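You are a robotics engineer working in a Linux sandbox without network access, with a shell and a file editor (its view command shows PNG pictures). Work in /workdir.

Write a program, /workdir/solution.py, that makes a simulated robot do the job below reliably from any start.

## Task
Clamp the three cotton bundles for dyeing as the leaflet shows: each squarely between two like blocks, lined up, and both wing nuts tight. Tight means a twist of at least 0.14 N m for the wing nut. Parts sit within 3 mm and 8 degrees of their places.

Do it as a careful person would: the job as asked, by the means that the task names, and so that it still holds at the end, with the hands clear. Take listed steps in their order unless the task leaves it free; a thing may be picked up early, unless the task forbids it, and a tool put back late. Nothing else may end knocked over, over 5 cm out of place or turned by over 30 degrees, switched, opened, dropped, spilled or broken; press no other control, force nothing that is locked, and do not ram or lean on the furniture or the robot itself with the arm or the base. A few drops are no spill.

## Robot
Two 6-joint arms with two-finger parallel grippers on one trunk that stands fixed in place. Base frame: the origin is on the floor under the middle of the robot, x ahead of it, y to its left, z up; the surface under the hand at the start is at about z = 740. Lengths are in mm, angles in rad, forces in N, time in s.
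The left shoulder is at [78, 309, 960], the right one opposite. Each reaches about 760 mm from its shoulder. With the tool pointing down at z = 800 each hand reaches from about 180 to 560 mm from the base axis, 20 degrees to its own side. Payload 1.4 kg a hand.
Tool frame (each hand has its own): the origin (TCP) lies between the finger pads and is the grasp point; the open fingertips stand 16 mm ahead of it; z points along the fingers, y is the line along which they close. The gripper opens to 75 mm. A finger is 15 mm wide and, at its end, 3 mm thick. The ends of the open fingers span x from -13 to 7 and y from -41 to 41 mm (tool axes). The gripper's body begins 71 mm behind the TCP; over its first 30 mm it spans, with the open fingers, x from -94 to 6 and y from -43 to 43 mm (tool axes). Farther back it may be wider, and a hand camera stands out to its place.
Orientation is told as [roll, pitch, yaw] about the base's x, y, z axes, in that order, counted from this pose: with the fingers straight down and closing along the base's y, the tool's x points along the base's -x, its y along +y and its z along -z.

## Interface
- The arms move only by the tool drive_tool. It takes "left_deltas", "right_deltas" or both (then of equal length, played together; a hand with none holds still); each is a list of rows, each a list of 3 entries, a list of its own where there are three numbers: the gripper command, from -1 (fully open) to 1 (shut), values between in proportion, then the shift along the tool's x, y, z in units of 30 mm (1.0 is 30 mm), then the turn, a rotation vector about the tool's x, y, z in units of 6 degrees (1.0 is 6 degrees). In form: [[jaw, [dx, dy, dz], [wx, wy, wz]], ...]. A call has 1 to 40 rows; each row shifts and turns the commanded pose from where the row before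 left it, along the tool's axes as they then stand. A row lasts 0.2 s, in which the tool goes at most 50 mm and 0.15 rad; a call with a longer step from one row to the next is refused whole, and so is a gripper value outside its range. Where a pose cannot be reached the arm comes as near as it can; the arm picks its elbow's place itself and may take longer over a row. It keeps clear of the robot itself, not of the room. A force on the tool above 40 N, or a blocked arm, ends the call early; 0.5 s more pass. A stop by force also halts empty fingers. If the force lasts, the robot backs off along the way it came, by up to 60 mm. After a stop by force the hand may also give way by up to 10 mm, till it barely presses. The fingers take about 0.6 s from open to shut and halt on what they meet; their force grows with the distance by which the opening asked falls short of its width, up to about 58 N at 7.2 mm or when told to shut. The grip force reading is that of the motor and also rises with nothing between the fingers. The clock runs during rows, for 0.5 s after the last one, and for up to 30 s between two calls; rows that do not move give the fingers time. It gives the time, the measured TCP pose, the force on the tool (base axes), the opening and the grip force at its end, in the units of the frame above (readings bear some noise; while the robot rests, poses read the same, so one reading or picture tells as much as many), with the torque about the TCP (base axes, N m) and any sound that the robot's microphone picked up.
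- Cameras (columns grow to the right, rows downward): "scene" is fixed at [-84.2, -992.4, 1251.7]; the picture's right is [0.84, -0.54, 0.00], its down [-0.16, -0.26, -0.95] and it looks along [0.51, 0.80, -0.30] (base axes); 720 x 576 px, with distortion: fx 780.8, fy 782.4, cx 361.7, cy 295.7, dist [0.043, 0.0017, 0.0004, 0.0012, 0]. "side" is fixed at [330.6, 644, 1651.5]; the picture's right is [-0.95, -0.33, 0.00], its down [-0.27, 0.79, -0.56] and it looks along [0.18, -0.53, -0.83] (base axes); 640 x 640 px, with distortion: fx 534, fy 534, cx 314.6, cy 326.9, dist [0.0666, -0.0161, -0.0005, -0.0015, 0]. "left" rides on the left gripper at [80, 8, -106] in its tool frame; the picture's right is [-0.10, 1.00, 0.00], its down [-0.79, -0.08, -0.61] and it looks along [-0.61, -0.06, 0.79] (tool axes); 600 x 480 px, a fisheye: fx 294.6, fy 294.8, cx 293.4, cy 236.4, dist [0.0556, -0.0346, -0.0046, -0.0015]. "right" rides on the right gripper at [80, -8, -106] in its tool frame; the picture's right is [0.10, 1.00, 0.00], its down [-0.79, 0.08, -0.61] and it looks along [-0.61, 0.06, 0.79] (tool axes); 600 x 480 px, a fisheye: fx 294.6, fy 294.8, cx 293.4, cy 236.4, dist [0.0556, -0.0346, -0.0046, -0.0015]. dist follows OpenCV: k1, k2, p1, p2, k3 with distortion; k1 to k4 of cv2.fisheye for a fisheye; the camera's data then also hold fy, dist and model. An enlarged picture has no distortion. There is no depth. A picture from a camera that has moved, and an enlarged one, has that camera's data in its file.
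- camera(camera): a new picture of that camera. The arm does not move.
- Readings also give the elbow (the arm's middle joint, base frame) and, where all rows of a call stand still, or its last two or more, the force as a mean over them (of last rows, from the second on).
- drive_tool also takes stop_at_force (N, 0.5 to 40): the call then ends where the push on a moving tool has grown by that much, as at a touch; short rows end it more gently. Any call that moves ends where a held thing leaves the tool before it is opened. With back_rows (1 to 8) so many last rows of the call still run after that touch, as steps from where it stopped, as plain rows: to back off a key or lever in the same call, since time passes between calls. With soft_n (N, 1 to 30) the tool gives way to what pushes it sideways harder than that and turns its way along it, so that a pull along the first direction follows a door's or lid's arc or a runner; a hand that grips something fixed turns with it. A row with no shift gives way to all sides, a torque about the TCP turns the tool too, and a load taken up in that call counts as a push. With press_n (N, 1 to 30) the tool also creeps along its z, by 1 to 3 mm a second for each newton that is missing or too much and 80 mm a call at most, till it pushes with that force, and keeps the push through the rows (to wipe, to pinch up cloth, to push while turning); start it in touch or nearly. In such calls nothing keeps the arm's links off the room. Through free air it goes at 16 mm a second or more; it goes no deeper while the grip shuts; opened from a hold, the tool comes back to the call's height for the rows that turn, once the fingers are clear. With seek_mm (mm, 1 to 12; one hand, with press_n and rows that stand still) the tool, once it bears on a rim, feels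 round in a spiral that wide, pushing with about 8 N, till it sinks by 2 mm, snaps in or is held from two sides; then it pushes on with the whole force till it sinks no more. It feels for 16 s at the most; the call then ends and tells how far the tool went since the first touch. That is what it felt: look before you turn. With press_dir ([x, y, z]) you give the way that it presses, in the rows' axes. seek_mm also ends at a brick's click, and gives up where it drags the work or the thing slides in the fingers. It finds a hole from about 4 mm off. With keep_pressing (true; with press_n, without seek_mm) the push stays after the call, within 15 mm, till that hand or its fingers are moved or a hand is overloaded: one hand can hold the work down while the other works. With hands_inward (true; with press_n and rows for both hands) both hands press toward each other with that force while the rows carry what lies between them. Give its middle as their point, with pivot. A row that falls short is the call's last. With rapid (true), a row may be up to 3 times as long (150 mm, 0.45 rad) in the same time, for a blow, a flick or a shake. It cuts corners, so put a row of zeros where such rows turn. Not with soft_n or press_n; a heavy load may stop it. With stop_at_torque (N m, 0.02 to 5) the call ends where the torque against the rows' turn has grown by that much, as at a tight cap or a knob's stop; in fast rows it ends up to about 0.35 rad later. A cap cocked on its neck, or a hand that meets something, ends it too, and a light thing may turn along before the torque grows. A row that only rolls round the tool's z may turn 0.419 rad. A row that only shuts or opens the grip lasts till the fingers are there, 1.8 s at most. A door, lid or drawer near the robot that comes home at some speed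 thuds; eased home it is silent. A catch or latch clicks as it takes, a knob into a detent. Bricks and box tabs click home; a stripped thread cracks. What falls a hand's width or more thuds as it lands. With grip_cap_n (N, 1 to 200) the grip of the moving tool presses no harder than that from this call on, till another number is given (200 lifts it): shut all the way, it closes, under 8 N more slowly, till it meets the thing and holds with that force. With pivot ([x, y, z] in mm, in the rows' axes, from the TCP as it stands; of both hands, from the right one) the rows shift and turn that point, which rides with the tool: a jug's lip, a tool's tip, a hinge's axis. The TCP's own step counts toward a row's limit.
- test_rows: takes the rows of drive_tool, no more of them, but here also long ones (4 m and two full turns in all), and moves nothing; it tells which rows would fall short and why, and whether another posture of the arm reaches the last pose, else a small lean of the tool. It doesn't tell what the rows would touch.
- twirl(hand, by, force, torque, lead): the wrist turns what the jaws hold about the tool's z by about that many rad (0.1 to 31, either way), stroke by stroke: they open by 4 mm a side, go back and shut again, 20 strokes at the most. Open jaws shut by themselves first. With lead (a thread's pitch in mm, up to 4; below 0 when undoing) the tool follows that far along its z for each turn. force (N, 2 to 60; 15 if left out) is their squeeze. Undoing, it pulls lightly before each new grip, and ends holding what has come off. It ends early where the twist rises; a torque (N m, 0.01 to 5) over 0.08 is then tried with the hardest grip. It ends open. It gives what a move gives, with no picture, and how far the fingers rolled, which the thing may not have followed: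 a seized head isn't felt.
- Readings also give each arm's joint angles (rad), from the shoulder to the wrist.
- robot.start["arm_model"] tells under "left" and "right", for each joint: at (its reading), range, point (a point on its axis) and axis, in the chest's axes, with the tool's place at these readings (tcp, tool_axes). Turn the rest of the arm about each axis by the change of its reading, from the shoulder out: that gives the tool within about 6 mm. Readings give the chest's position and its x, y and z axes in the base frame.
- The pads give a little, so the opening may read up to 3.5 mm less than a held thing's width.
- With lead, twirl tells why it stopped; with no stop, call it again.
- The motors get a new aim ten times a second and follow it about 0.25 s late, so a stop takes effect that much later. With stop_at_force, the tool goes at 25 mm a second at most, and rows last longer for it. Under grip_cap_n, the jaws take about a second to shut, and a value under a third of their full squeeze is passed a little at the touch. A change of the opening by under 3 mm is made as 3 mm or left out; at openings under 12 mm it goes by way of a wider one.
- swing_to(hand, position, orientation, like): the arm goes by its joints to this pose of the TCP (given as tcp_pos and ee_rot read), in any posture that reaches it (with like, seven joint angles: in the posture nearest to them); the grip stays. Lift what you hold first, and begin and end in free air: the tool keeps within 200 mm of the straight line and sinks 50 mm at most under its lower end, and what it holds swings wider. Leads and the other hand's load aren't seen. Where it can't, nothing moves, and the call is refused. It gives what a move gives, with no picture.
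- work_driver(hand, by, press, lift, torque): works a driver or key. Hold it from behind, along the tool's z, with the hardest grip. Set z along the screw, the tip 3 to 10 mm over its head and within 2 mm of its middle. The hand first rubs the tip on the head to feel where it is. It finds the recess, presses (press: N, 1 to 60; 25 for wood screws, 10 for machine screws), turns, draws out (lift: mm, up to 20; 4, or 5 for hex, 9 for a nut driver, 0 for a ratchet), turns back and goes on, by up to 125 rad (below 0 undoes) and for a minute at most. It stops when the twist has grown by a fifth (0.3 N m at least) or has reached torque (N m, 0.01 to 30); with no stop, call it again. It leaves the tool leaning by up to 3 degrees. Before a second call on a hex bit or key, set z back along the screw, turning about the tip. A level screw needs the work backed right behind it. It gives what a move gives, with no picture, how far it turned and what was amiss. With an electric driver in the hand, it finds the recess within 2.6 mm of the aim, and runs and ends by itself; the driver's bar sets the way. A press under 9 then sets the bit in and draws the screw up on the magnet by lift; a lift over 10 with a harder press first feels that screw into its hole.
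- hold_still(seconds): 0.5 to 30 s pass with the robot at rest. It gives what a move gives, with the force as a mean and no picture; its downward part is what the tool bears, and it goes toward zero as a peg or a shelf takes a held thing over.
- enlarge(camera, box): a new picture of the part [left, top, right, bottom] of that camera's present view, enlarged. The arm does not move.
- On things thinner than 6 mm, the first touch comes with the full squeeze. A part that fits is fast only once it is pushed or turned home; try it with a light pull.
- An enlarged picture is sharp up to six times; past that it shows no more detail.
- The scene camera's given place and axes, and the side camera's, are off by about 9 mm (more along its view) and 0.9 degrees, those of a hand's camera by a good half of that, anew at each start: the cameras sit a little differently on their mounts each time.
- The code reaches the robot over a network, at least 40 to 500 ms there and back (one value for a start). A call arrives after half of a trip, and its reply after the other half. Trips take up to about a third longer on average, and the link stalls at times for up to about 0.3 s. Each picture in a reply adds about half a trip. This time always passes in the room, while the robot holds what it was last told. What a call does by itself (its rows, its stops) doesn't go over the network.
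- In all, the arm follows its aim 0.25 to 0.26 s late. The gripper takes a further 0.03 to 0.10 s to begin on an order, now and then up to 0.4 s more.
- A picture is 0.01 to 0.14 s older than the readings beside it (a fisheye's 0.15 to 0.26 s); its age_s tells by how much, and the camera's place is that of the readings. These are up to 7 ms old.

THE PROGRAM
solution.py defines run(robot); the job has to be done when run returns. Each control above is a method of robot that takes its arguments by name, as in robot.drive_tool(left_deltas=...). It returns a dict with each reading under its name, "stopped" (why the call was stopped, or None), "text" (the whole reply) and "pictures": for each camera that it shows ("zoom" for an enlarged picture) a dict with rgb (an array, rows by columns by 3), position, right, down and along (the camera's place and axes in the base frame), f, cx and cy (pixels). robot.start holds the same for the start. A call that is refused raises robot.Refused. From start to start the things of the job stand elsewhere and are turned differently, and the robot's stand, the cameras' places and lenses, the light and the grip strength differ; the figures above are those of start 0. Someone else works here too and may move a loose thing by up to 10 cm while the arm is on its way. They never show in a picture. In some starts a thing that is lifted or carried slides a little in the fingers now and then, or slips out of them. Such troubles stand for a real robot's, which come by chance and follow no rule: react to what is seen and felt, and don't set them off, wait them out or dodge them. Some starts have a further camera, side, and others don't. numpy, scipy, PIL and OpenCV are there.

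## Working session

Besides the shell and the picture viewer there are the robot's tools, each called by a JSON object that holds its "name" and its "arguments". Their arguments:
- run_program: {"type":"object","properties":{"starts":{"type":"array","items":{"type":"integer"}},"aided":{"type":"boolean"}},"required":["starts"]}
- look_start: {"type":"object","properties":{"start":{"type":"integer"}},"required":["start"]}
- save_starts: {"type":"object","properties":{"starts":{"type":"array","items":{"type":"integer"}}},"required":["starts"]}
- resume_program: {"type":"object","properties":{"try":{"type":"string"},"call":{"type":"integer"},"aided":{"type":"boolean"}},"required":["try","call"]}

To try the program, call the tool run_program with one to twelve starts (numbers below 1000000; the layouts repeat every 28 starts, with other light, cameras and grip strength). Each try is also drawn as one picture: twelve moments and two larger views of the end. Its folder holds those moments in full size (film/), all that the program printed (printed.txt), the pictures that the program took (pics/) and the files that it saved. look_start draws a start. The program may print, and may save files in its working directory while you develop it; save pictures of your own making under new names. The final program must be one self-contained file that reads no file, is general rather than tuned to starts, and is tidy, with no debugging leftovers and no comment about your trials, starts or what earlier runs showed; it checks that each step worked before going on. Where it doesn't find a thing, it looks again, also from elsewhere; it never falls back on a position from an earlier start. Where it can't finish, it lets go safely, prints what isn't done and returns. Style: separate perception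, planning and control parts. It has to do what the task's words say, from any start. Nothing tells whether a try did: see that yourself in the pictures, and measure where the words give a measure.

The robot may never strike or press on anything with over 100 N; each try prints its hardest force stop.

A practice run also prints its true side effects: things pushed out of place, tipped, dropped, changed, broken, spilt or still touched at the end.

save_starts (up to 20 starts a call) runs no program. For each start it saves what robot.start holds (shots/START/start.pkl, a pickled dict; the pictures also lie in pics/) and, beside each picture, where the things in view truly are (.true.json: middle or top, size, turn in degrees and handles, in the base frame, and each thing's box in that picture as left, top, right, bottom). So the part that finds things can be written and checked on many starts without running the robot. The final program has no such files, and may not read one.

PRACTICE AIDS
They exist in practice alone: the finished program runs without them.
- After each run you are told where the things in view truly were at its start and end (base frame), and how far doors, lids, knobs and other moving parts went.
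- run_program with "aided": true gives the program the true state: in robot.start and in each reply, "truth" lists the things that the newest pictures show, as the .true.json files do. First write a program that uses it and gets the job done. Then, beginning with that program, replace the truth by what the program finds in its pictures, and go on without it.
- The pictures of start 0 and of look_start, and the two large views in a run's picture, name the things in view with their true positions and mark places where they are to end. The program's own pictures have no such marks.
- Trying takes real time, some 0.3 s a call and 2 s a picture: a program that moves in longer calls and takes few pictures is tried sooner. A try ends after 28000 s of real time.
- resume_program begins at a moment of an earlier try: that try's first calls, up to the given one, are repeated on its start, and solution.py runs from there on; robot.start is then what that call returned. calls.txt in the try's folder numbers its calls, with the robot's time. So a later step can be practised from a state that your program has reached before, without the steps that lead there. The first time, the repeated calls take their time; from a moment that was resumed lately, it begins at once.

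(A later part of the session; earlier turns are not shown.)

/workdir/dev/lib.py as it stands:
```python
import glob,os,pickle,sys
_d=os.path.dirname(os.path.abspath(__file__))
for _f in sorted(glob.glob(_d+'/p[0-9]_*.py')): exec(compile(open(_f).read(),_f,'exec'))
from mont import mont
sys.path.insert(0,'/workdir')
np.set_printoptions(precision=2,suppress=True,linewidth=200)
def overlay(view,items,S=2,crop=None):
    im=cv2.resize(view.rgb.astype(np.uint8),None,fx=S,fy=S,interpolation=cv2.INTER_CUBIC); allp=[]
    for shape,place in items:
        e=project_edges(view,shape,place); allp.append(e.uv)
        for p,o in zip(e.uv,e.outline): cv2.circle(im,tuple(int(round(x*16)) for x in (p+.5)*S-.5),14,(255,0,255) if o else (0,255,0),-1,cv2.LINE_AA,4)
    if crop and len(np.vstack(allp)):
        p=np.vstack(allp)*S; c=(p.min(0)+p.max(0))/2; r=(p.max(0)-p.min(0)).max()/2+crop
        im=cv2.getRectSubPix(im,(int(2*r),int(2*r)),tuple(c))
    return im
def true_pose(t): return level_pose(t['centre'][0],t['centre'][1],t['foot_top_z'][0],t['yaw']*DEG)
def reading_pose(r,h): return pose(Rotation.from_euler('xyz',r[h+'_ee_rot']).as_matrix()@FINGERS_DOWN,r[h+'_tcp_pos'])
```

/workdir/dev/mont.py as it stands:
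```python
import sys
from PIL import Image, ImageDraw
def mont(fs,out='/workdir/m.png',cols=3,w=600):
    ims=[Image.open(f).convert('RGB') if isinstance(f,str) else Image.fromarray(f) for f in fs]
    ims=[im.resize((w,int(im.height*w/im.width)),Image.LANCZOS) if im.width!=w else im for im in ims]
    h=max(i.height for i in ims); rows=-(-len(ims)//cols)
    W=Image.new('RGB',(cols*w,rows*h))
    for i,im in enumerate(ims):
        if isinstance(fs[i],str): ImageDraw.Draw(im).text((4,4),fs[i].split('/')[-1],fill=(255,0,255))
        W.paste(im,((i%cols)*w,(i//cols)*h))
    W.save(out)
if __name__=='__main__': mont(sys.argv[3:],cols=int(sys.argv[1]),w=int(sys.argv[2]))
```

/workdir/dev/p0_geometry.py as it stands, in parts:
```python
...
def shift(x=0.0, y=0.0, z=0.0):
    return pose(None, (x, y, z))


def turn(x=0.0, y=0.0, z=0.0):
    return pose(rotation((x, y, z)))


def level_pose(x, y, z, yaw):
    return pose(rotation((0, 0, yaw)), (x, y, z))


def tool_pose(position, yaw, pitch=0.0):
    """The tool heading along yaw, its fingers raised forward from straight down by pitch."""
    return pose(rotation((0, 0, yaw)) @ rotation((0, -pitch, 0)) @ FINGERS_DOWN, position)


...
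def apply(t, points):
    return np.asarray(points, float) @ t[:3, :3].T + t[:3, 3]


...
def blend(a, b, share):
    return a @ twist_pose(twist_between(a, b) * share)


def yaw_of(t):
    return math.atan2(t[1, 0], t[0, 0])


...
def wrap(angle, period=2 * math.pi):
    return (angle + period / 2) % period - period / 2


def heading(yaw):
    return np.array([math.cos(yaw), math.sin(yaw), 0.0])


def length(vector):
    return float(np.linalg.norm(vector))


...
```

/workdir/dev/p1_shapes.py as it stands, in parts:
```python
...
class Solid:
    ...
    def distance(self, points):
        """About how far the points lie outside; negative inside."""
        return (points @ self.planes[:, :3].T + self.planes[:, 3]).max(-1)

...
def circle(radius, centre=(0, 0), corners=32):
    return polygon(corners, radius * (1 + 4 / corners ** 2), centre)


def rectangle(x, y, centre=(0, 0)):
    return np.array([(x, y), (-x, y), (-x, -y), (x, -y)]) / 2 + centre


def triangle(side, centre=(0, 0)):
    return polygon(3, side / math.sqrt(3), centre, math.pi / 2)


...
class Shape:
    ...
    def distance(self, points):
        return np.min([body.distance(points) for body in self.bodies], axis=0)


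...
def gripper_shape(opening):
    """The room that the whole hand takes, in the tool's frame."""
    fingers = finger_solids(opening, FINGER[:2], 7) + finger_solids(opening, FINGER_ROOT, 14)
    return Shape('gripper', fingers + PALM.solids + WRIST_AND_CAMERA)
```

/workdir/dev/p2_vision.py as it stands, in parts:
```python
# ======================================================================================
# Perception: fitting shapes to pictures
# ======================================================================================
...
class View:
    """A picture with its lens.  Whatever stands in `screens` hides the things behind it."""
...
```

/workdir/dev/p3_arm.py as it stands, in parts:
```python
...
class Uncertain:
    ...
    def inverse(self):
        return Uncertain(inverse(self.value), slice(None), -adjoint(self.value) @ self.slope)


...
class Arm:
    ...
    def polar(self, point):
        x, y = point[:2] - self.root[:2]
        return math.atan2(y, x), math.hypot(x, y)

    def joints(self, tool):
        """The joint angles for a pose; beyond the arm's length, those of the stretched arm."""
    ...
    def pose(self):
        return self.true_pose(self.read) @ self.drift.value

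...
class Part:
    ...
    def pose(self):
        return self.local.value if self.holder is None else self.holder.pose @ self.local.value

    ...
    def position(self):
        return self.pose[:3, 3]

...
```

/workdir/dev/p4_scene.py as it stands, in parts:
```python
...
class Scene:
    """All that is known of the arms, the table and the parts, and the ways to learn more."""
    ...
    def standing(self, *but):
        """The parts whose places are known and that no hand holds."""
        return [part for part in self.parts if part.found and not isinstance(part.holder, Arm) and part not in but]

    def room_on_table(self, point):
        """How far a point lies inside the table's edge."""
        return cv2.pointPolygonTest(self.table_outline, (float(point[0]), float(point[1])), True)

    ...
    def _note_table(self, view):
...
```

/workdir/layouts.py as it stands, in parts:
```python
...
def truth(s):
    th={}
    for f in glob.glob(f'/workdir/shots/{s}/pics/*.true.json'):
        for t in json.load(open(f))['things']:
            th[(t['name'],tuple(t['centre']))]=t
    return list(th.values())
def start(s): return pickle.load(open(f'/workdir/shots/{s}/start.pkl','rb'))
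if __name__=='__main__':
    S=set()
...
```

```bash
cd /workdir/dev && ls ../runs/008_start22 ../runs/008_start22/pics | head -30; head -5 ../runs/008_start22/calls.txt | cut -c1-200; du -sh ../runs/008_start22; df -h /workdir | tail -1
cat > p5_plan.py <<'E'


# ======================================================================================
# Planning
# ======================================================================================

@dataclass
class Grip:
    """How a kind of part is held."""
    width: float
    force: float
    tip_height: float                    # of the fingertips over the part's underside
    yaw: float = 0.0                     # of the tool in the part's frame
    across: float = 0.0                  # from the part's origin to the middle between the jaws
    ahead: float = 0.0

    @property
    def opening(self):
        return min(WIDEST_OPENING, round(self.width + 22))


GRIPS = {'round': Grip(38, 30, 6.5), 'square': Grip(33, 30, 6.5), 'triangle': Grip(37.5, 30, 6.5, across=6.25),
         'bundle': Grip(52, 15, 4.5), 'bar': Grip(40, 55, 2.5, ahead=45), 'nut': Grip(36, 25, 6.0, yaw=math.pi / 2)}
STUD_GRIP = Grip(6, 55, 50)
PITCHES = np.array([14, 3, 24, 33, 41, 46]) * DEG
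FINE_PITCHES = PITCHES[:3]
PAD_MIDDLE, FINGERTIP = np.array([-1.0, 0.0, 11.0]), np.array([6.5, 0.0, 16.0])
LOOK_HEIGHT = 45.0
EASY_REACH = 490.0


def likenesses(shape):
    return [turn(z=k * shape.symmetry) for k in range(round(2 * math.pi / shape.symmetry))]


def grasp_pose(grip, pitch, flip=0.0):
    """The tool's pose in the frame of a part that it grips."""
    tool = tool_pose((0, 0, 0), 0.0, pitch)
    tool[:3, 3] = grip.ahead - apply(tool, PAD_MIDDLE)[0], 0, grip.tip_height - apply(tool, FINGERTIP)[2]
    return shift(y=grip.across) @ turn(z=grip.yaw + flip) @ tool


def tool_yaw(tool):
    return math.atan2(-tool[0, 1], tool[1, 1])


def gap(shape, place, part):
    """About the least distance between a shape at a pose and a part, if it is under 40 mm."""
    points = apply(place, shape.points)
    near = (points[:, 2] < part.position[2] + part.shape.height + 40) & \
        (np.linalg.norm(points[:, :2] - part.position[:2], axis=1) < part.shape.radius + 60)
    if not near.any():
        return 40.0
    return float(min(part.shape.distance(apply(inverse(part.pose), points[near])).min(),
                     shape.distance(apply(inverse(place) @ part.pose, part.shape.points)).min(), 40.0))


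@dataclass
class Move:
    """An arm that takes a part by a grasp, and the pose to which it is to bring the part."""
    cost: float
    arm: Arm
    grasp: np.ndarray
    goal: np.ndarray


class Planner:
    """Chooses arms, grasps, places and paths from what the scene knows."""

    def __init__(self, scene):
        self.scene = scene

    def clearance(self, shape, place, *ignored):
        return min((gap(shape, place, part) for part in self.scene.standing(*ignored)), default=40.0)

    # ---------------------------------------------------------------- paths

    @staticmethod
    def within_reach(arm, tool):
        """The pose, drawn toward the middle of the arm's range as far as need be."""
        for _ in range(30):
            if arm.slack(tool) > -0.02:
                break
            azimuth, radius = arm.polar(tool[:3, 3])
            tool = shift(*heading(azimuth) * (-5 if radius > 330 else 5)) @ tool
        return tool

    def sweep(self, arm, start, end):
        """Poses from start to end, round the arm's root and the way that the wrist can turn."""
        def unfold(tool):
            azimuth, radius = arm.polar(tool[:3, 3])
            yaw = azimuth + wrap(tool_yaw(tool) - azimuth)
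            return np.array([azimuth, radius, tool[2, 3], yaw]), turn(z=-yaw) @ pose(tool[:3, :3])

        (first, first_lean), (last, last_lean) = unfold(start), unfold(end)
        count = 1 + int(max(length(end[:3, 3] - start[:3, 3]) / 30, abs(last[3] - first[3]) / 0.25))
        poses = []
        for share in np.linspace(0, 1, count + 1):
            azimuth, radius, z, yaw = first + (last - first) * share
            tool = level_pose(*arm.point(azimuth, radius, z), yaw) @ blend(first_lean, last_lean, share)
            poses.append(self.within_reach(arm, tool))
        return poses

    def route(self, arm, goal):
        """Up, across and down to the goal, no higher than is needed to pass well clear of things."""
        start = arm.pose
        bodies = [(gripper_shape(5 * math.ceil(arm.opening / 5)), np.eye(4))]
        bodies += [(part.shape, part.local.value) for part in self.scene.parts if part.holder is arm]
        for height in TABLE_Z + np.array([40, 65, 90, 115, 135, 160]):
            path = self.sweep(arm, *(shift(z=max(0, height - tool[2, 3])) @ tool for tool in (start, goal)))
            if all(self.clearance(shape, tool @ local) > 14 for tool in path for shape, local in bodies):
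                break
        return path

    # ---------------------------------------------------------------- grasps

    def strain(self, arm, tool, opening, *ignored):
        """How awkward it is to work at this pose of the tool; infinite where it cannot be done."""
        slack = arm.slack(tool)
        if slack < 0 or arm.slack(shift(z=30) @ tool) < -0.02:
            return math.inf
        gripper = gripper_shape(opening)
        clearance = self.clearance(gripper, tool, *ignored)
        if clearance < 2.5 or apply(tool, gripper.corners)[:, 2].min() < TABLE_Z + 1.5:
            return math.inf
        return 4 * max(0.0, 0.2 - slack) + max(0.0, 1 - clearance / 12) + 0.15 * abs(arm.joints(tool)[5])

    def best_turn(self, arm, part, place, grasp, *ignored):
        """The least strain of holding the part at a place by this grasp, and the place turned to suit."""
        opening = GRIPS[part.shape.name].opening
        turned = [place @ like for like in likenesses(part.shape)[::2 if part.shape.name == 'round' else 1]]
        return min(((self.strain(arm, each @ grasp, opening, part, *ignored), each) for each in turned),
                   key=lambda option: option[0])

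    def pickups(self, part, pitches):
        """For each arm and way to hold the part: its cost, the arm and the grasp."""
        grip = GRIPS[part.shape.name]
        for arm, pitch, flip in itertools.product(self.scene.arms, pitches, (0.0, math.pi)[:1 + bool(grip.across)]):
            if arm.polar(part.position)[1] < 720:
                grasp = grasp_pose(grip, pitch, flip)
                strain, turned = self.best_turn(arm, part, part.pose, grasp)
                if strain < math.inf:
                    yield strain + 2.5 * abs(pitch - PITCHES[0]), arm, inverse(part.pose) @ turned @ grasp

    def direct(self, part, goal, pitches, ignored=()):
        """The easiest way to take the part to the goal in one go, or None."""
        moves = [Move(cost + self.best_turn(arm, part, goal, grasp, *ignored)[0], arm, grasp, goal)
                 for cost, arm, grasp in self.pickups(part, pitches)]
        return min((move for move in moves if move.cost < math.inf), key=lambda move: move.cost, default=None)

    def free_spots(self, part, kept_free=()):
        """Points on the table with room for the part, each with how much room there is."""
        grid = np.array([(x, y, TABLE_Z + 5) for x in range(240, 620, 20) for y in range(-640, 660, 20)], float)
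        room = np.array([self.scene.room_on_table(point) for point in grid]) - 12
        for shape, place in [(other.shape, other.pose) for other in self.scene.standing(part)] + list(kept_free):
            room = np.minimum(room, shape.solids[0].distance(apply(inverse(place), grid)))
        room -= part.shape.radius
        return zip(grid[room > 12] - (0, 0, 5), room[room > 12])

    def relay(self, part, receiver, kept_free=()):
        """A move that sets the part down on the table where the receiving arm gets at it well, or None."""
        pickups = sorted(self.pickups(part, PITCHES), key=lambda pickup: pickup[0])
        spots, moves = list(self.free_spots(part, kept_free)), []
        for arm in {pickup[1] for pickup in pickups}:
            def awkwardness(spot):
                point, room = spot
                return (max(0, abs(receiver.polar(point)[1] - 370) - 80) / 25 + max(0, arm.polar(point)[1] - 480) / 80
                        + max(0, 50 - room) / 15 + length(point - part.position) / 400)

            for spot in sorted(spots, key=awkwardness)[:8]:
                azimuths = [each.polar(spot[0])[0] for each in (arm, receiver)]
                goal = level_pose(*spot[0], np.mean(azimuths) - GRIPS[part.shape.name].yaw)
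                moves += [Move(cost + awkwardness(spot) + self.best_turn(arm, part, goal, grasp)[0], arm, grasp, goal)
                          for cost, _, grasp in [pickup for pickup in pickups if pickup[1] is arm][:4]]
        return min((move for move in moves if move.cost < math.inf), key=lambda move: move.cost, default=None)

    # ---------------------------------------------------------------- the base

    @staticmethod
    def stretch(arm, base_pose):
        """By how much the studs lie outside the ring in which the arm works at ease."""
        radii = [arm.polar(apply(base_pose, (x, 0, 0)))[1] for x in (*STUDS, 0)]
        return max(max(radii) - EASY_REACH, 260 - min(radii))

    def builder(self):
        """The arm that reaches the base best."""
        return min(self.scene.arms, key=lambda arm: self.stretch(arm, self.scene.base.pose))

    def base_move(self):
        """Where to slide the base so that one arm reaches both studs: the path, and the parts in its way."""
        base, best = self.scene.base, (math.inf, None, [])
        steps = range(-200, 201, 20)
        goals = [level_pose(*base.position + (x, y, 0), yaw_of(base.pose) + yaw * DEG)
                 for x in steps for y in steps for yaw in (0, -12, 12, -25, 25, -40, 40)]
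        options = []
        for goal in goals:
            stretch = min(self.stretch(arm, goal) for arm in self.scene.arms)
            if stretch < -8:
                ends = apply(goal, [(x, 0, 0) for x in STUDS]) - apply(base.pose, [(x, 0, 0) for x in STUDS])
                twist = abs(wrap(yaw_of(goal) - yaw_of(base.pose)))
                options.append((np.linalg.norm(ends, axis=1).mean() + 100 * twist + 2 * max(0, stretch + 25), goal))
        for cost, goal in sorted(options, key=lambda option: option[0]):
            if cost > best[0]:
                break
            if min(self.scene.room_on_table(corner) for corner in apply(goal, BASE.solids[0].vertices)) < 15:
                continue
            path = [blend(base.pose, goal, share) for share in np.linspace(0, 1, 6)[1:]]
            gaps = {part: [BASE.solids[0].distance(apply(inverse(place) @ part.pose, part.shape.corners)).min()
                           for place in path] for part in self.scene.standing(base) if part.holder is None}
            in_way = [part for part in gaps if min(gaps[part]) < 10 or gaps[part][-1] < 22]
            cost += sum(1000 if part.shape is BAR else 90 for part in in_way)
            best = min(best, (cost, path, in_way), key=lambda option: option[0])
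        return best[1:]

    def stud_grasp(self, path):
        """The easiest arm and grasp by which to slide the base along the path, or None."""
        base, moves = self.scene.base, []
        for arm, x, pitch, yaw in itertools.product(self.scene.arms, STUDS, PITCHES[:4], np.arange(0, 360, 20) * DEG):
            grasp = shift(x) @ turn(z=yaw) @ grasp_pose(STUD_GRIP, pitch)
            cost = sum(self.strain(arm, place @ grasp, 40, base) for place in (base.pose, path[-1]))
            travel = length((path[-1] @ grasp - base.pose @ grasp)[:3, 3])
            moves.append(Move(cost + pitch - travel / 30, arm, grasp, path[-1]))
        return min((move for move in moves if move.cost < math.inf), key=lambda move: move.cost, default=None)
E
cat > t_plan.py <<'E'
from lib import *
from layouts import truth,start
import time
class R: pass
def make(s):
    r=R(); r.start=start(s); sc=Scene(r); T=truth(s); P=[]
    for t in T:
        n=t['name']; k=[k for k in('round','square','triangle','bundle','bar','base','nut') if k in n]
        if not k: continue
        p=[p for p in sc.parts if p.shape.name==k[0] and not p.found][0]; p.put(None,true_pose(t),NUDGED); p.found=True
    # table outline from the start pictures
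    for a in sc.arms:
        v=View(r.start['pictures'][a.name]); a.lens=inverse(a.read)@v.pose; v.arm=a; sc._note_table(v)
    pts=np.array([p.position[:2] for p in sc.parts if p.found],np.float32)
    sc.table_outline=cv2.convexHull(np.vstack([sc.table_outline,pts+[40,0]]).astype(np.float32))[:,0]
    return sc,[t for t in T if 'leaflet' in t['name']]
if __name__=='__main__':
  for s in map(int,sys.argv[1:]) if sys.argv[1:] else range(28):
    t0=time.time(); sc,lf=make(s); pl=Planner(sc); b=sc.base; out=[s,'miss',[p.shape.name for p in sc.parts if not p.found],'edge',int(sc.table_outline[:,0].min())]
    a=pl.builder(); st=pl.stretch(a,b.pose); out+=['stretch',int(st)]
    if st>0:
        path,way=pl.base_move()
        if path is None: print(*out,'NO BASE MOVE'); continue
        m=pl.stud_grasp(path); out+=['->',(path[-1]-b.pose)[:2,3].astype(int),int(wrap(yaw_of(path[-1])-yaw_of(b.pose))/DEG),[p.shape.name for p in way],m and m.arm.name]
        for p in way:
            m=pl.relay(p,min(sc.arms,key=lambda a:pl.stretch(a,path[-1])),[(BASE,q) for q in path])
            if m: p.put(None,m.goal,NUDGED)
            else: out+=['STUCK']
        b.put(None,path[-1],NUDGED); a=pl.builder()
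    out+=[a.name,'|']
    for p in sc.parts:
        if p is b or not p.found: continue
        g=b.pose@(shift(*POCKETS[p.shape.name],12) if p.shape in BLOCKS else shift(0,0,28) if p.shape is BUNDLE else shift(z=64) if p.shape is BAR else shift(130,0,87)); n=0
        while n<3 and not pl.direct(p,g,FINE_PITCHES,[b] if p.shape in(BAR,NUT) else []):
            m=pl.relay(p,a) if p.shape is not BAR else None
            if not m: n=9; break
            p.put(None,m.goal,NUDGED); n+=1
        if n: out.append(f'{p.shape.name}:{n}'+(f'({min(x.polar(p.position)[1] for x in sc.arms):.0f})' if n>2 else ''))
        p.found=False
    print(*out,'%.0fs'%(time.time()-t0),flush=True)
E
export OMP_NUM_THREADS=1 OPENBLAS_NUM_THREADS=1; (python3 t_plan.py $(seq 0 13) > /tmp/a.txt 2>&1 &  python3 t_plan.py $(seq 14 27) >/tmp/b.txt 2>&1; wait); cat /tmp/a.txt /tmp/b.txt
```

```text
../runs/008_start22:
calls.txt
film
film.png
log.pkl
log.txt
pics
printed.txt
solution.py

../runs/008_start22/pics:
000_left.json
000_left.png
000_right.json
000_right.png
000_scene.json
000_scene.png
000_side.json
000_side.png
003_left.json
003_left.png
004_zoom.json
004_zoom.png
005_left.json
005_left.png
006_zoom.json
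006_zoom.png
010_left.json
010_left.png
011_zoom.json
1 2.0 s drive_tool
2 3.2 s drive_tool
3 3.3 s camera
4 3.5 s enlarge
5 3.6 s camera
31M	../runs/008_start22
/dev/vda        252G  2.1G   80G   3% /
0 miss [] edge 297 stretch 36 -> [-60  20] 0 [] left left | bundle:1 bundle:1 bundle:1 bar:9(622) nut:1 6s
1 miss [] edge 237 stretch 83 -> [-100   19] 0 ['bundle', 'bundle'] right right | round:1 square:1 triangle:1 round:1 square:1 triangle:1 bar:9(526) 13s
2 miss [] edge 310 stretch 68 -> [-60   0] -40 [] left left | bundle:1 bundle:1 bundle:9(410) bar:9(667) nut:1 5s
3 miss [] edge 271 stretch 19 -> [-40  20] 0 [] left left | square:1 bundle:1 bundle:1 bar:9(630) nut:1 5s
4 miss [] edge 330 stretch 37 -> [-40  20] -12 [] left left | bundle:9(707) bundle:1 bundle:1 bar:9(645) 4s
5 miss [] edge 205 stretch -92 left | 2s
6 miss [] edge 256 stretch -35 left | bundle:1 bundle:1 bar:9(574) nut:1 3s
7 miss [] edge 211 stretch -73 left | bundle:1 2s
8 miss [] edge 251 stretch 39 -> [-59   0] -24 [] right left | bar:9(598) 3s
9 miss [] edge 172 stretch -58 left | bundle:1 2s
10 miss [] edge 287 stretch 9 -> [-20 -20] -24 [] left left | round:1 square:1 bundle:1 bundle:1 bar:9(606) 5s
11 miss [] edge 192 stretch 32 -> [19 20] 40 [] left left | 3s
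12 miss [] edge 179 stretch 90 -> [-80  20] -12 [] right left | bundle:1 bundle:1 bundle:1 nut:1 5s
13 miss [] edge 198 stretch 26 -> [20 20] -12 [] left left | 2s
14 miss [] edge 241 stretch 31 -> [ 0 40] -12 [] left left | bundle:1 bundle:1 bar:9(595) 4s
15 miss [] edge 251 stretch 37 -> [-40  20] -12 [] left left | bundle:1 bundle:1 bar:9(563) nut:1 5s
16 miss [] edge 197 stretch -20 left | bundle:1 bar:9(562) 2s
17 miss [] edge 286 stretch 28 -> [-40   0] -11 [] left left | round:1 square:9(646) bundle:1 bundle:1 bundle:1 bar:9(606) 5s
18 miss [] edge 337 stretch 80 -> [-80 -20] -24 [] left left | bar:9(578) 3s
19 miss [] edge 234 stretch -14 left | bundle:1 bundle:1 bundle:1 bar:9(652) nut:1 4s
20 miss [] edge 252 stretch 55 -> [-80   0] -24 [] right left | bar:9(603) 2s
21 miss [] edge 210 stretch -24 left | bundle:1 2s
22 miss [] edge 248 stretch -55 left | bundle:1 bundle:1 bar:9(553) 2s
23 miss [] edge 237 stretch 92 -> [-60  60] 40 [] left left | bundle:1 bundle:1 bundle:1 bar:9(420) 5s
24 miss [] edge 294 stretch 88 -> [ -19 -140] -40 ['bundle', 'nut'] left right | triangle:1 round:1 triangle:1 bundle:1 bar:9(647) 5s
25 miss [] edge 336 stretch 100 -> [-80  20] -24 ['round'] right left | square:9(654) bundle:9(580) bundle:9(619) bar:9(605) 4s
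26 miss [] edge 241 stretch 1 -> [  0 -20] 11 [] left left | bundle:1 3s
27 miss [] edge 247 stretch 43 -> [-40  20] -12 ['bundle'] right left | bundle:1 bundle:1 bar:9(606) nut:1 7s
```

```bash
cd /workdir/dev && cat > t_draw.py <<'E'
from t_plan import *
def draw(sc,lf,title,extra=(),K=.3):
    im=np.full((int(720*K),int(1300*K),3),255,np.uint8); f=lambda p:np.array([[(780-x[1])*K,(880-x[0])*K] for x in p]).astype(np.int32)
    cv2.fillPoly(im,[f(sc.table_outline)],(215,240,240))
    for y in(300,-300):
        for r in(510,660): cv2.circle(im,tuple(int(v) for v in f([(60,y)])[0]),int(r*K),(170,170,170),1)
    col=dict(round=(220,0,0),square=(220,200,0),triangle=(0,0,220),bundle=(130,130,130),bar=(110,60,20),base=(230,180,110),nut=(0,0,0))
    for p in sc.parts:
        if p.found: cv2.fillPoly(im,[cv2.convexHull(f(apply(p.pose,p.shape.corners)))],col[p.shape.name])
    for sh,pl in extra: cv2.polylines(im,[cv2.convexHull(f(apply(pl,sh.corners)))],True,(255,0,255))
    for t in lf: cv2.polylines(im,[f(apply(true_pose(t),np.c_[rectangle(*t['size'][:2]),[0]*4]))],True,(0,150,0))
    cv2.putText(im,str(title),(3,16),0,.6,(0,0,0),2); return im
if __name__=='__main__':
    ims=[]
    for s in range(28):
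        sc,lf=make(s); ims.append(draw(sc,lf,s))
    mont(ims,cols=5,w=390)
E
python3 t_draw.py
```

```text
(no output)
```

View /workdir/m.png

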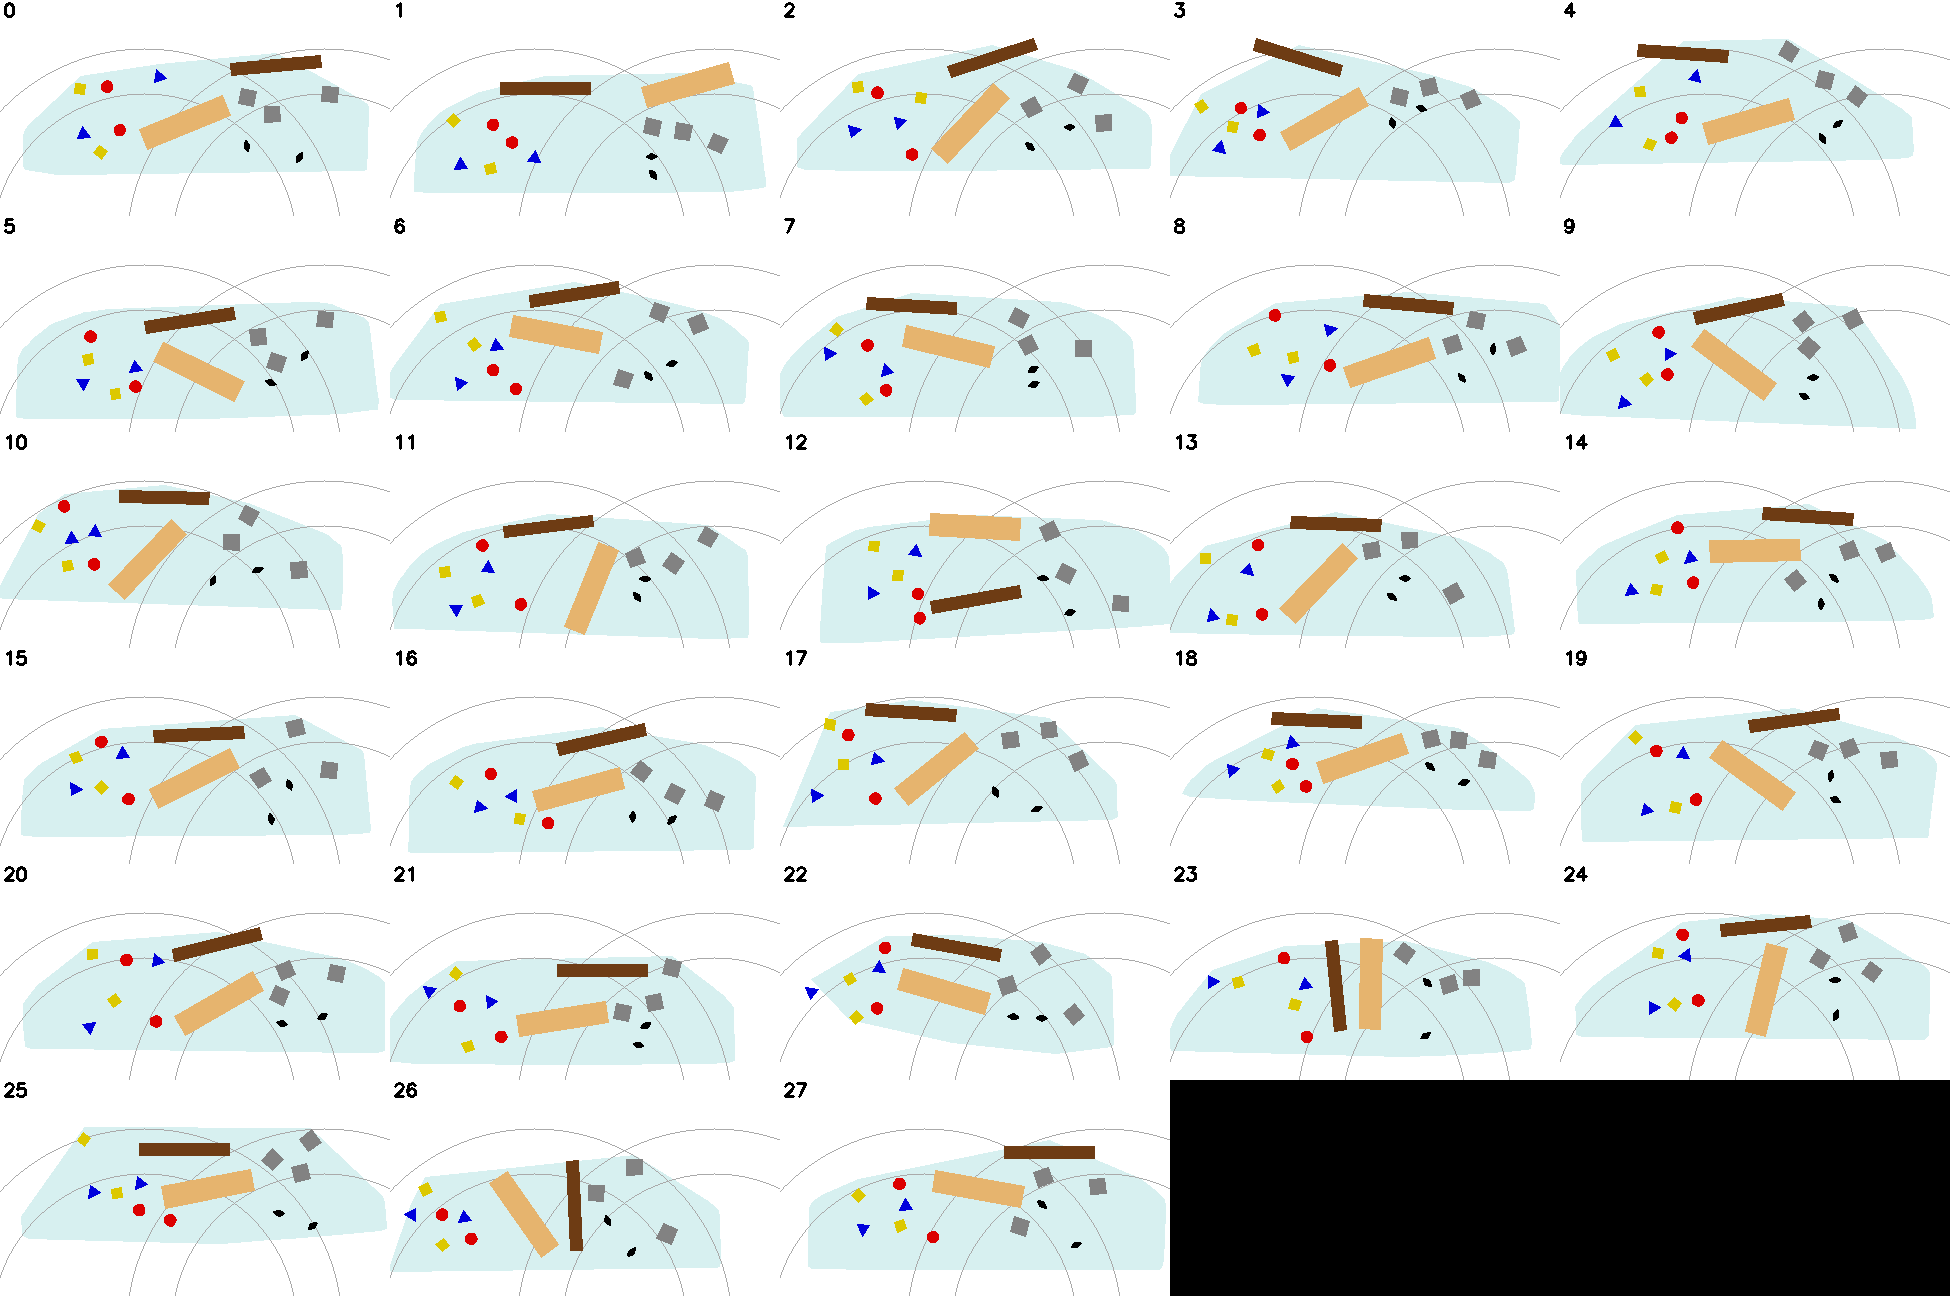

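```bash
cd /workdir; ls dev; wc -l dev/p*.py; cat dev/p0_geometry.py dev/p1_shapes.py
```

```text
cal.pkl
cal2.pkl
common.py
e1.py
e2.py
e3.py
e4.py
g1.py
g10.py
g11.py
g12.py
g2.py
g3.py
g4.py
g5.py
g6.py
g7.py
g8.py
g9.py
kin.py
lib.py
mont.py
p0_geometry.py
p1_shapes.py
p2_vision.py
p3_arm.py
p4_scene.py
p5_plan.py
t_draw.py
t_plan.py
v0.py
  111 dev/p0_geometry.py
  165 dev/p1_shapes.py
  286 dev/p2_vision.py
  216 dev/p3_arm.py
  175 dev/p4_scene.py
  223 dev/p5_plan.py
 1176 total
"""Clamp three cotton bundles between like resist blocks, as the dye clamp's leaflet shows.

The file has five parts: geometry, shapes of the parts, perception, planning and control,
and the job itself.  Lengths are in mm, angles in rad; a pose is a 4 x 4 matrix.
"""
import functools
import itertools
import math
from dataclasses import dataclass, field

import cv2
import numpy as np
from scipy.ndimage import gaussian_filter1d
from scipy.spatial import ConvexHull
from scipy.spatial.transform import Rotation

# ======================================================================================
# Geometry
# ======================================================================================

TABLE_Z = 740.0
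DEG = math.pi / 180
FINGERS_DOWN = np.diag([-1.0, 1.0, -1.0])


def rotation(vector):
    return cv2.Rodrigues(np.asarray(vector, float))[0]


def rotation_vector(matrix):
    return Rotation.from_matrix(matrix).as_rotvec()


def pose(rot=None, position=(0, 0, 0)):
    out = np.eye(4)
    if rot is not None:
        out[:3, :3] = rot
    out[:3, 3] = position
    return out


def shift(x=0.0, y=0.0, z=0.0):
    return pose(None, (x, y, z))


def turn(x=0.0, y=0.0, z=0.0):
    return pose(rotation((x, y, z)))


def level_pose(x, y, z, yaw):
    return pose(rotation((0, 0, yaw)), (x, y, z))


def tool_pose(position, yaw, pitch=0.0):
    """The tool heading along yaw, its fingers raised forward from straight down by pitch."""
    return pose(rotation((0, 0, yaw)) @ rotation((0, -pitch, 0)) @ FINGERS_DOWN, position)


def inverse(t):
    return pose(t[:3, :3].T, -t[:3, :3].T @ t[:3, 3])


def apply(t, points):
    return np.asarray(points, float) @ t[:3, :3].T + t[:3, 3]


def twist_pose(twist):
    return pose(rotation(twist[3:]), twist[:3])


def twist_between(a, b):
    """The shift and turn, in a's axes, that lead from pose a to pose b."""
    step = inverse(a) @ b
    return np.r_[step[:3, 3], rotation_vector(step[:3, :3])]


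def adjoint(t):
    """The matrix that takes a twist in the axes of pose t to the axes in which t is given."""
    out = np.zeros((6, 6))
    out[:3, :3] = out[3:, 3:] = t[:3, :3]
    out[:3, 3:] = np.cross(t[:3, 3], t[:3, :3].T).T
    return out


def blend(a, b, share):
    return a @ twist_pose(twist_between(a, b) * share)


def yaw_of(t):
    return math.atan2(t[1, 0], t[0, 0])


def tilt_of(t):
    return math.acos(min(1.0, abs(t[2, 2])))


def wrap(angle, period=2 * math.pi):
    return (angle + period / 2) % period - period / 2


def heading(yaw):
    return np.array([math.cos(yaw), math.sin(yaw), 0.0])


def length(vector):
    return float(np.linalg.norm(vector))


def unit(vectors):
    return vectors / (np.linalg.norm(vectors, axis=-1, keepdims=True) + 1e-12)



# ======================================================================================
# Shapes
# ======================================================================================

class Solid:
    """A convex body with sample points along its edges."""

    def __init__(self, vertices, spacing=2.5):
        self.vertices = np.asarray(vertices, float)
        hull = ConvexHull(self.vertices)
        self.planes = np.unique(hull.equations.round(5), axis=0)
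        points, tangents, normals = [], [], []
        for face, (corners, neighbours) in enumerate(zip(hull.simplices, hull.neighbors)):
            for k, other in enumerate(neighbours):
                pair = hull.equations[[face, other], :3]
                if other < face or pair[0] @ pair[1] > 0.99999:
                    continue
                a, b = self.vertices[np.delete(corners, k)]
                count = max(1, round(length(b - a) / spacing))
                points += [a + (b - a) * (i + 0.5) / count for i in range(count)]
                tangents += [unit(b - a)] * count
                normals += [pair] * count
        self.points, self.tangents, self.normals = map(np.array, (points, tangents, normals))
        self.sharp = (self.normals[:, 0] * self.normals[:, 1]).sum(1) < 0.75

    def distance(self, points):
        """About how far the points lie outside; negative inside."""
        return (points @ self.planes[:, :3].T + self.planes[:, 3]).max(-1)

    def hides(self, eye, points, margin):
        """Which of the lines of sight from the eye to the points pass through the body."""
        at_eye = self.planes[:, :3] @ eye + self.planes[:, 3] - margin
        slope = (points - eye) @ self.planes[:, :3].T
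        cross = -at_eye / np.where(np.abs(slope) < 1e-9, 1e-9, slope)
        enter = np.where(slope < 0, cross, 0).max(1)
        leave = np.where(slope >= 0, cross, 1).min(1)
        return enter < np.minimum(leave, 1)


def polygon(corners, radius, centre=(0, 0), phase=0.0):
    angles = phase + np.arange(corners) * 2 * math.pi / corners
    return np.c_[np.cos(angles), np.sin(angles)] * radius + centre


def circle(radius, centre=(0, 0), corners=32):
    return polygon(corners, radius * (1 + 4 / corners ** 2), centre)


def rectangle(x, y, centre=(0, 0)):
    return np.array([(x, y), (-x, y), (-x, -y), (x, -y)]) / 2 + centre


def triangle(side, centre=(0, 0)):
    return polygon(3, side / math.sqrt(3), centre, math.pi / 2)


def loft(lower, bottom, upper, top, spacing=2.5):
    return Solid([(*corner, bottom) for corner in lower] + [(*corner, top) for corner in upper], spacing)


def prism(outline, bottom, top, spacing=2.5):
    return loft(outline, bottom, outline, top, spacing)


def rim(outline, z, spacing=2.5):
    """Rows of point and tangent along the rim of a recess in an upper face."""
    solid = prism(outline, z - 5, z, spacing)
    return np.c_[solid.points, solid.tangents][solid.points[:, 2] > z - 1e-6]


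@dataclass(eq=False)
class Shape:
    """A kind of thing.  A part's origin is the middle of its underside."""
    name: str
    solids: list
    symmetry: float = 2 * math.pi        # the least turn about z that leaves it alike
    rims: list = field(default_factory=list)
    rods: list = field(default_factory=list)        # upright steel: x, y, bottom, top, radius
    coloured: int = 1                    # so many of the solids have the thing's own colour

    def __post_init__(self):
        self.bodies = self.solids + [prism(circle(r, (x, y), 8), bottom, top) for x, y, bottom, top, r in self.rods]
        self.corners = np.vstack([body.vertices for body in self.bodies])
        self.points = np.vstack([body.points for body in self.bodies])
        self.height = float(self.corners[:, 2].max())
        self.radius = float(np.linalg.norm(self.corners[:, :2], axis=1).max())

    def edges(self, eye):
        """Rows for the edges seen from the eye: point, tangent, way out of the outline, rod's radius."""
        rows = [np.c_[points, np.zeros((len(points), 4))] for points in self.rims]
        for index, solid in enumerate(self.solids):
            facing = np.einsum('nk,nfk->nf', unit(eye - solid.points), solid.normals)
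            outline = (facing > 0).sum(1) == 1
            outward = solid.normals.sum(1) * outline[:, None] * (index < self.coloured)
            seen = outline | (solid.sharp & (facing.min(1) > 0.08))
            rows.append(np.c_[solid.points, solid.tangents, outward, np.zeros(len(seen))][seen])
        rows = np.vstack(rows)
        if len(self.bodies) > 1:
            rows = rows[~self.hides(eye, rows[:, :3])]
        rods = [(x, y, z, 0, 0, 1, 0, 0, 0, r) for x, y, bottom, top, r in self.rods
                for z in np.arange(bottom + 5, top - 3, 2.0)]
        return np.vstack([rows, np.reshape(rods, (-1, 10))])

    def hides(self, eye, points, margin=-0.2):
        return np.any([body.hides(eye, points, margin) for body in self.bodies], axis=0)

    def distance(self, points):
        return np.min([body.distance(points) for body in self.bodies], axis=0)


BOARD_TOP, POCKET_FLOOR, STUD_TOP = 16.0, 12.0, 87.5
STUDS = (-130.0, 130.0)
POCKETS = {'round': (-76.0, 0.0), 'square': (0.0, 0.0), 'triangle': (76.0, -4.0)}
WING = [(5.0, 1.0), (13.1, 4.8), (18.0, 11.2), (18.0, 15.4), (15.6, 20.0), (10.5, 19.2), (5.0, 8.0)]

BASE = Shape(
    'base',
    [prism(rectangle(300, 72), 1, BOARD_TOP, 4)]
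    + [loft(circle(2.9, (x, 0), 12), STUD_TOP - 2, circle(1.9, (x, 0), 12), STUD_TOP) for x in STUDS],
    rims=[rim(circle(19.6, POCKETS['round']), BOARD_TOP),
          rim(rectangle(34.4, 34.4, POCKETS['square']), BOARD_TOP, 3),
          rim(triangle(45.6, POCKETS['triangle']), BOARD_TOP, 3)],
    rods=[(x, 0, BOARD_TOP, STUD_TOP - 2, 2.9) for x in STUDS])
BLOCKS = [Shape('round', [prism(circle(19), 0, 16)], math.pi / 12),
          Shape('square', [prism(rectangle(33, 33), 0, 16)], math.pi / 2),
          Shape('triangle', [prism(triangle(43.3), 0, 16)], 2 * math.pi / 3)]
BUNDLE = Shape('bundle', [prism(rectangle(52, 52), 0, 20, 3)], math.pi / 2)
BAR = Shape('bar', [prism(rectangle(300, 40), 0, 12, 3)], math.pi,
            [rim(circle(3.7, (x, 0), 20), 12) for x in STUDS])
NUT = Shape(
    'nut',
    [prism(circle(9.45), 0.5, 2.0), loft(circle(6.66, corners=24), 2.0, circle(6.15, corners=24), 10.2, 1.6)]
    + [Solid([(side * x, y, z) for x, z in WING for y in (-1.6, 1.6)], 1.6) for side in (-1, 1)],
    math.pi, [rim(circle(3.48), 10.2)], coloured=0)

# Cuts through a finger in the tool's frame: z, back x, front x, thickness.
FINGER = [(16.0, -6.5, 6.5, 2.5), (-12.8, -31.8, 7.8, 6.3), (-51.0, -65.0, 9.0, 21.3)]
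FINGER_ROOT = [(-12.8, -38.0, 7.8, 6.3), (-42.0, -96.0, 9.0, 20.0), (-70.0, -96.0, 9.0, 26.0)]
WIDEST_OPENING = 75
PALM = Shape('palm', [prism(rectangle(107, 130, (-42.5, 0)), -102, -58, 12)])
WRIST_AND_CAMERA = [prism(rectangle(90, 80, (-44, 0)), -200, -102, 20), prism(rectangle(30, 46, (86, 0)), -127, -94, 10)]


def finger_solids(opening, cuts, spacing):
    return [Solid([(x, side * (opening / 2 + y), z) for z, back, front, thickness in pair
                   for x in (back, front) for y in (0, thickness)], spacing)
            for side in (-1, 1) for pair in zip(cuts, cuts[1:])]


@functools.lru_cache(maxsize=None)
def finger_shape(opening):
    """Both fingers as the hand's camera sees them, in the tool's frame."""
    solids = finger_solids(opening, FINGER, 2.5)
    for solid in solids:
        solid.sharp[:] = False
    return Shape('finger', solids, coloured=len(solids))


@functools.lru_cache(maxsize=None)
def gripper_shape(opening):
    """The room that the whole hand takes, in the tool's frame."""
    fingers = finger_solids(opening, FINGER[:2], 7) + finger_solids(opening, FINGER_ROOT, 14)
    return Shape('gripper', fingers + PALM.solids + WRIST_AND_CAMERA)
```

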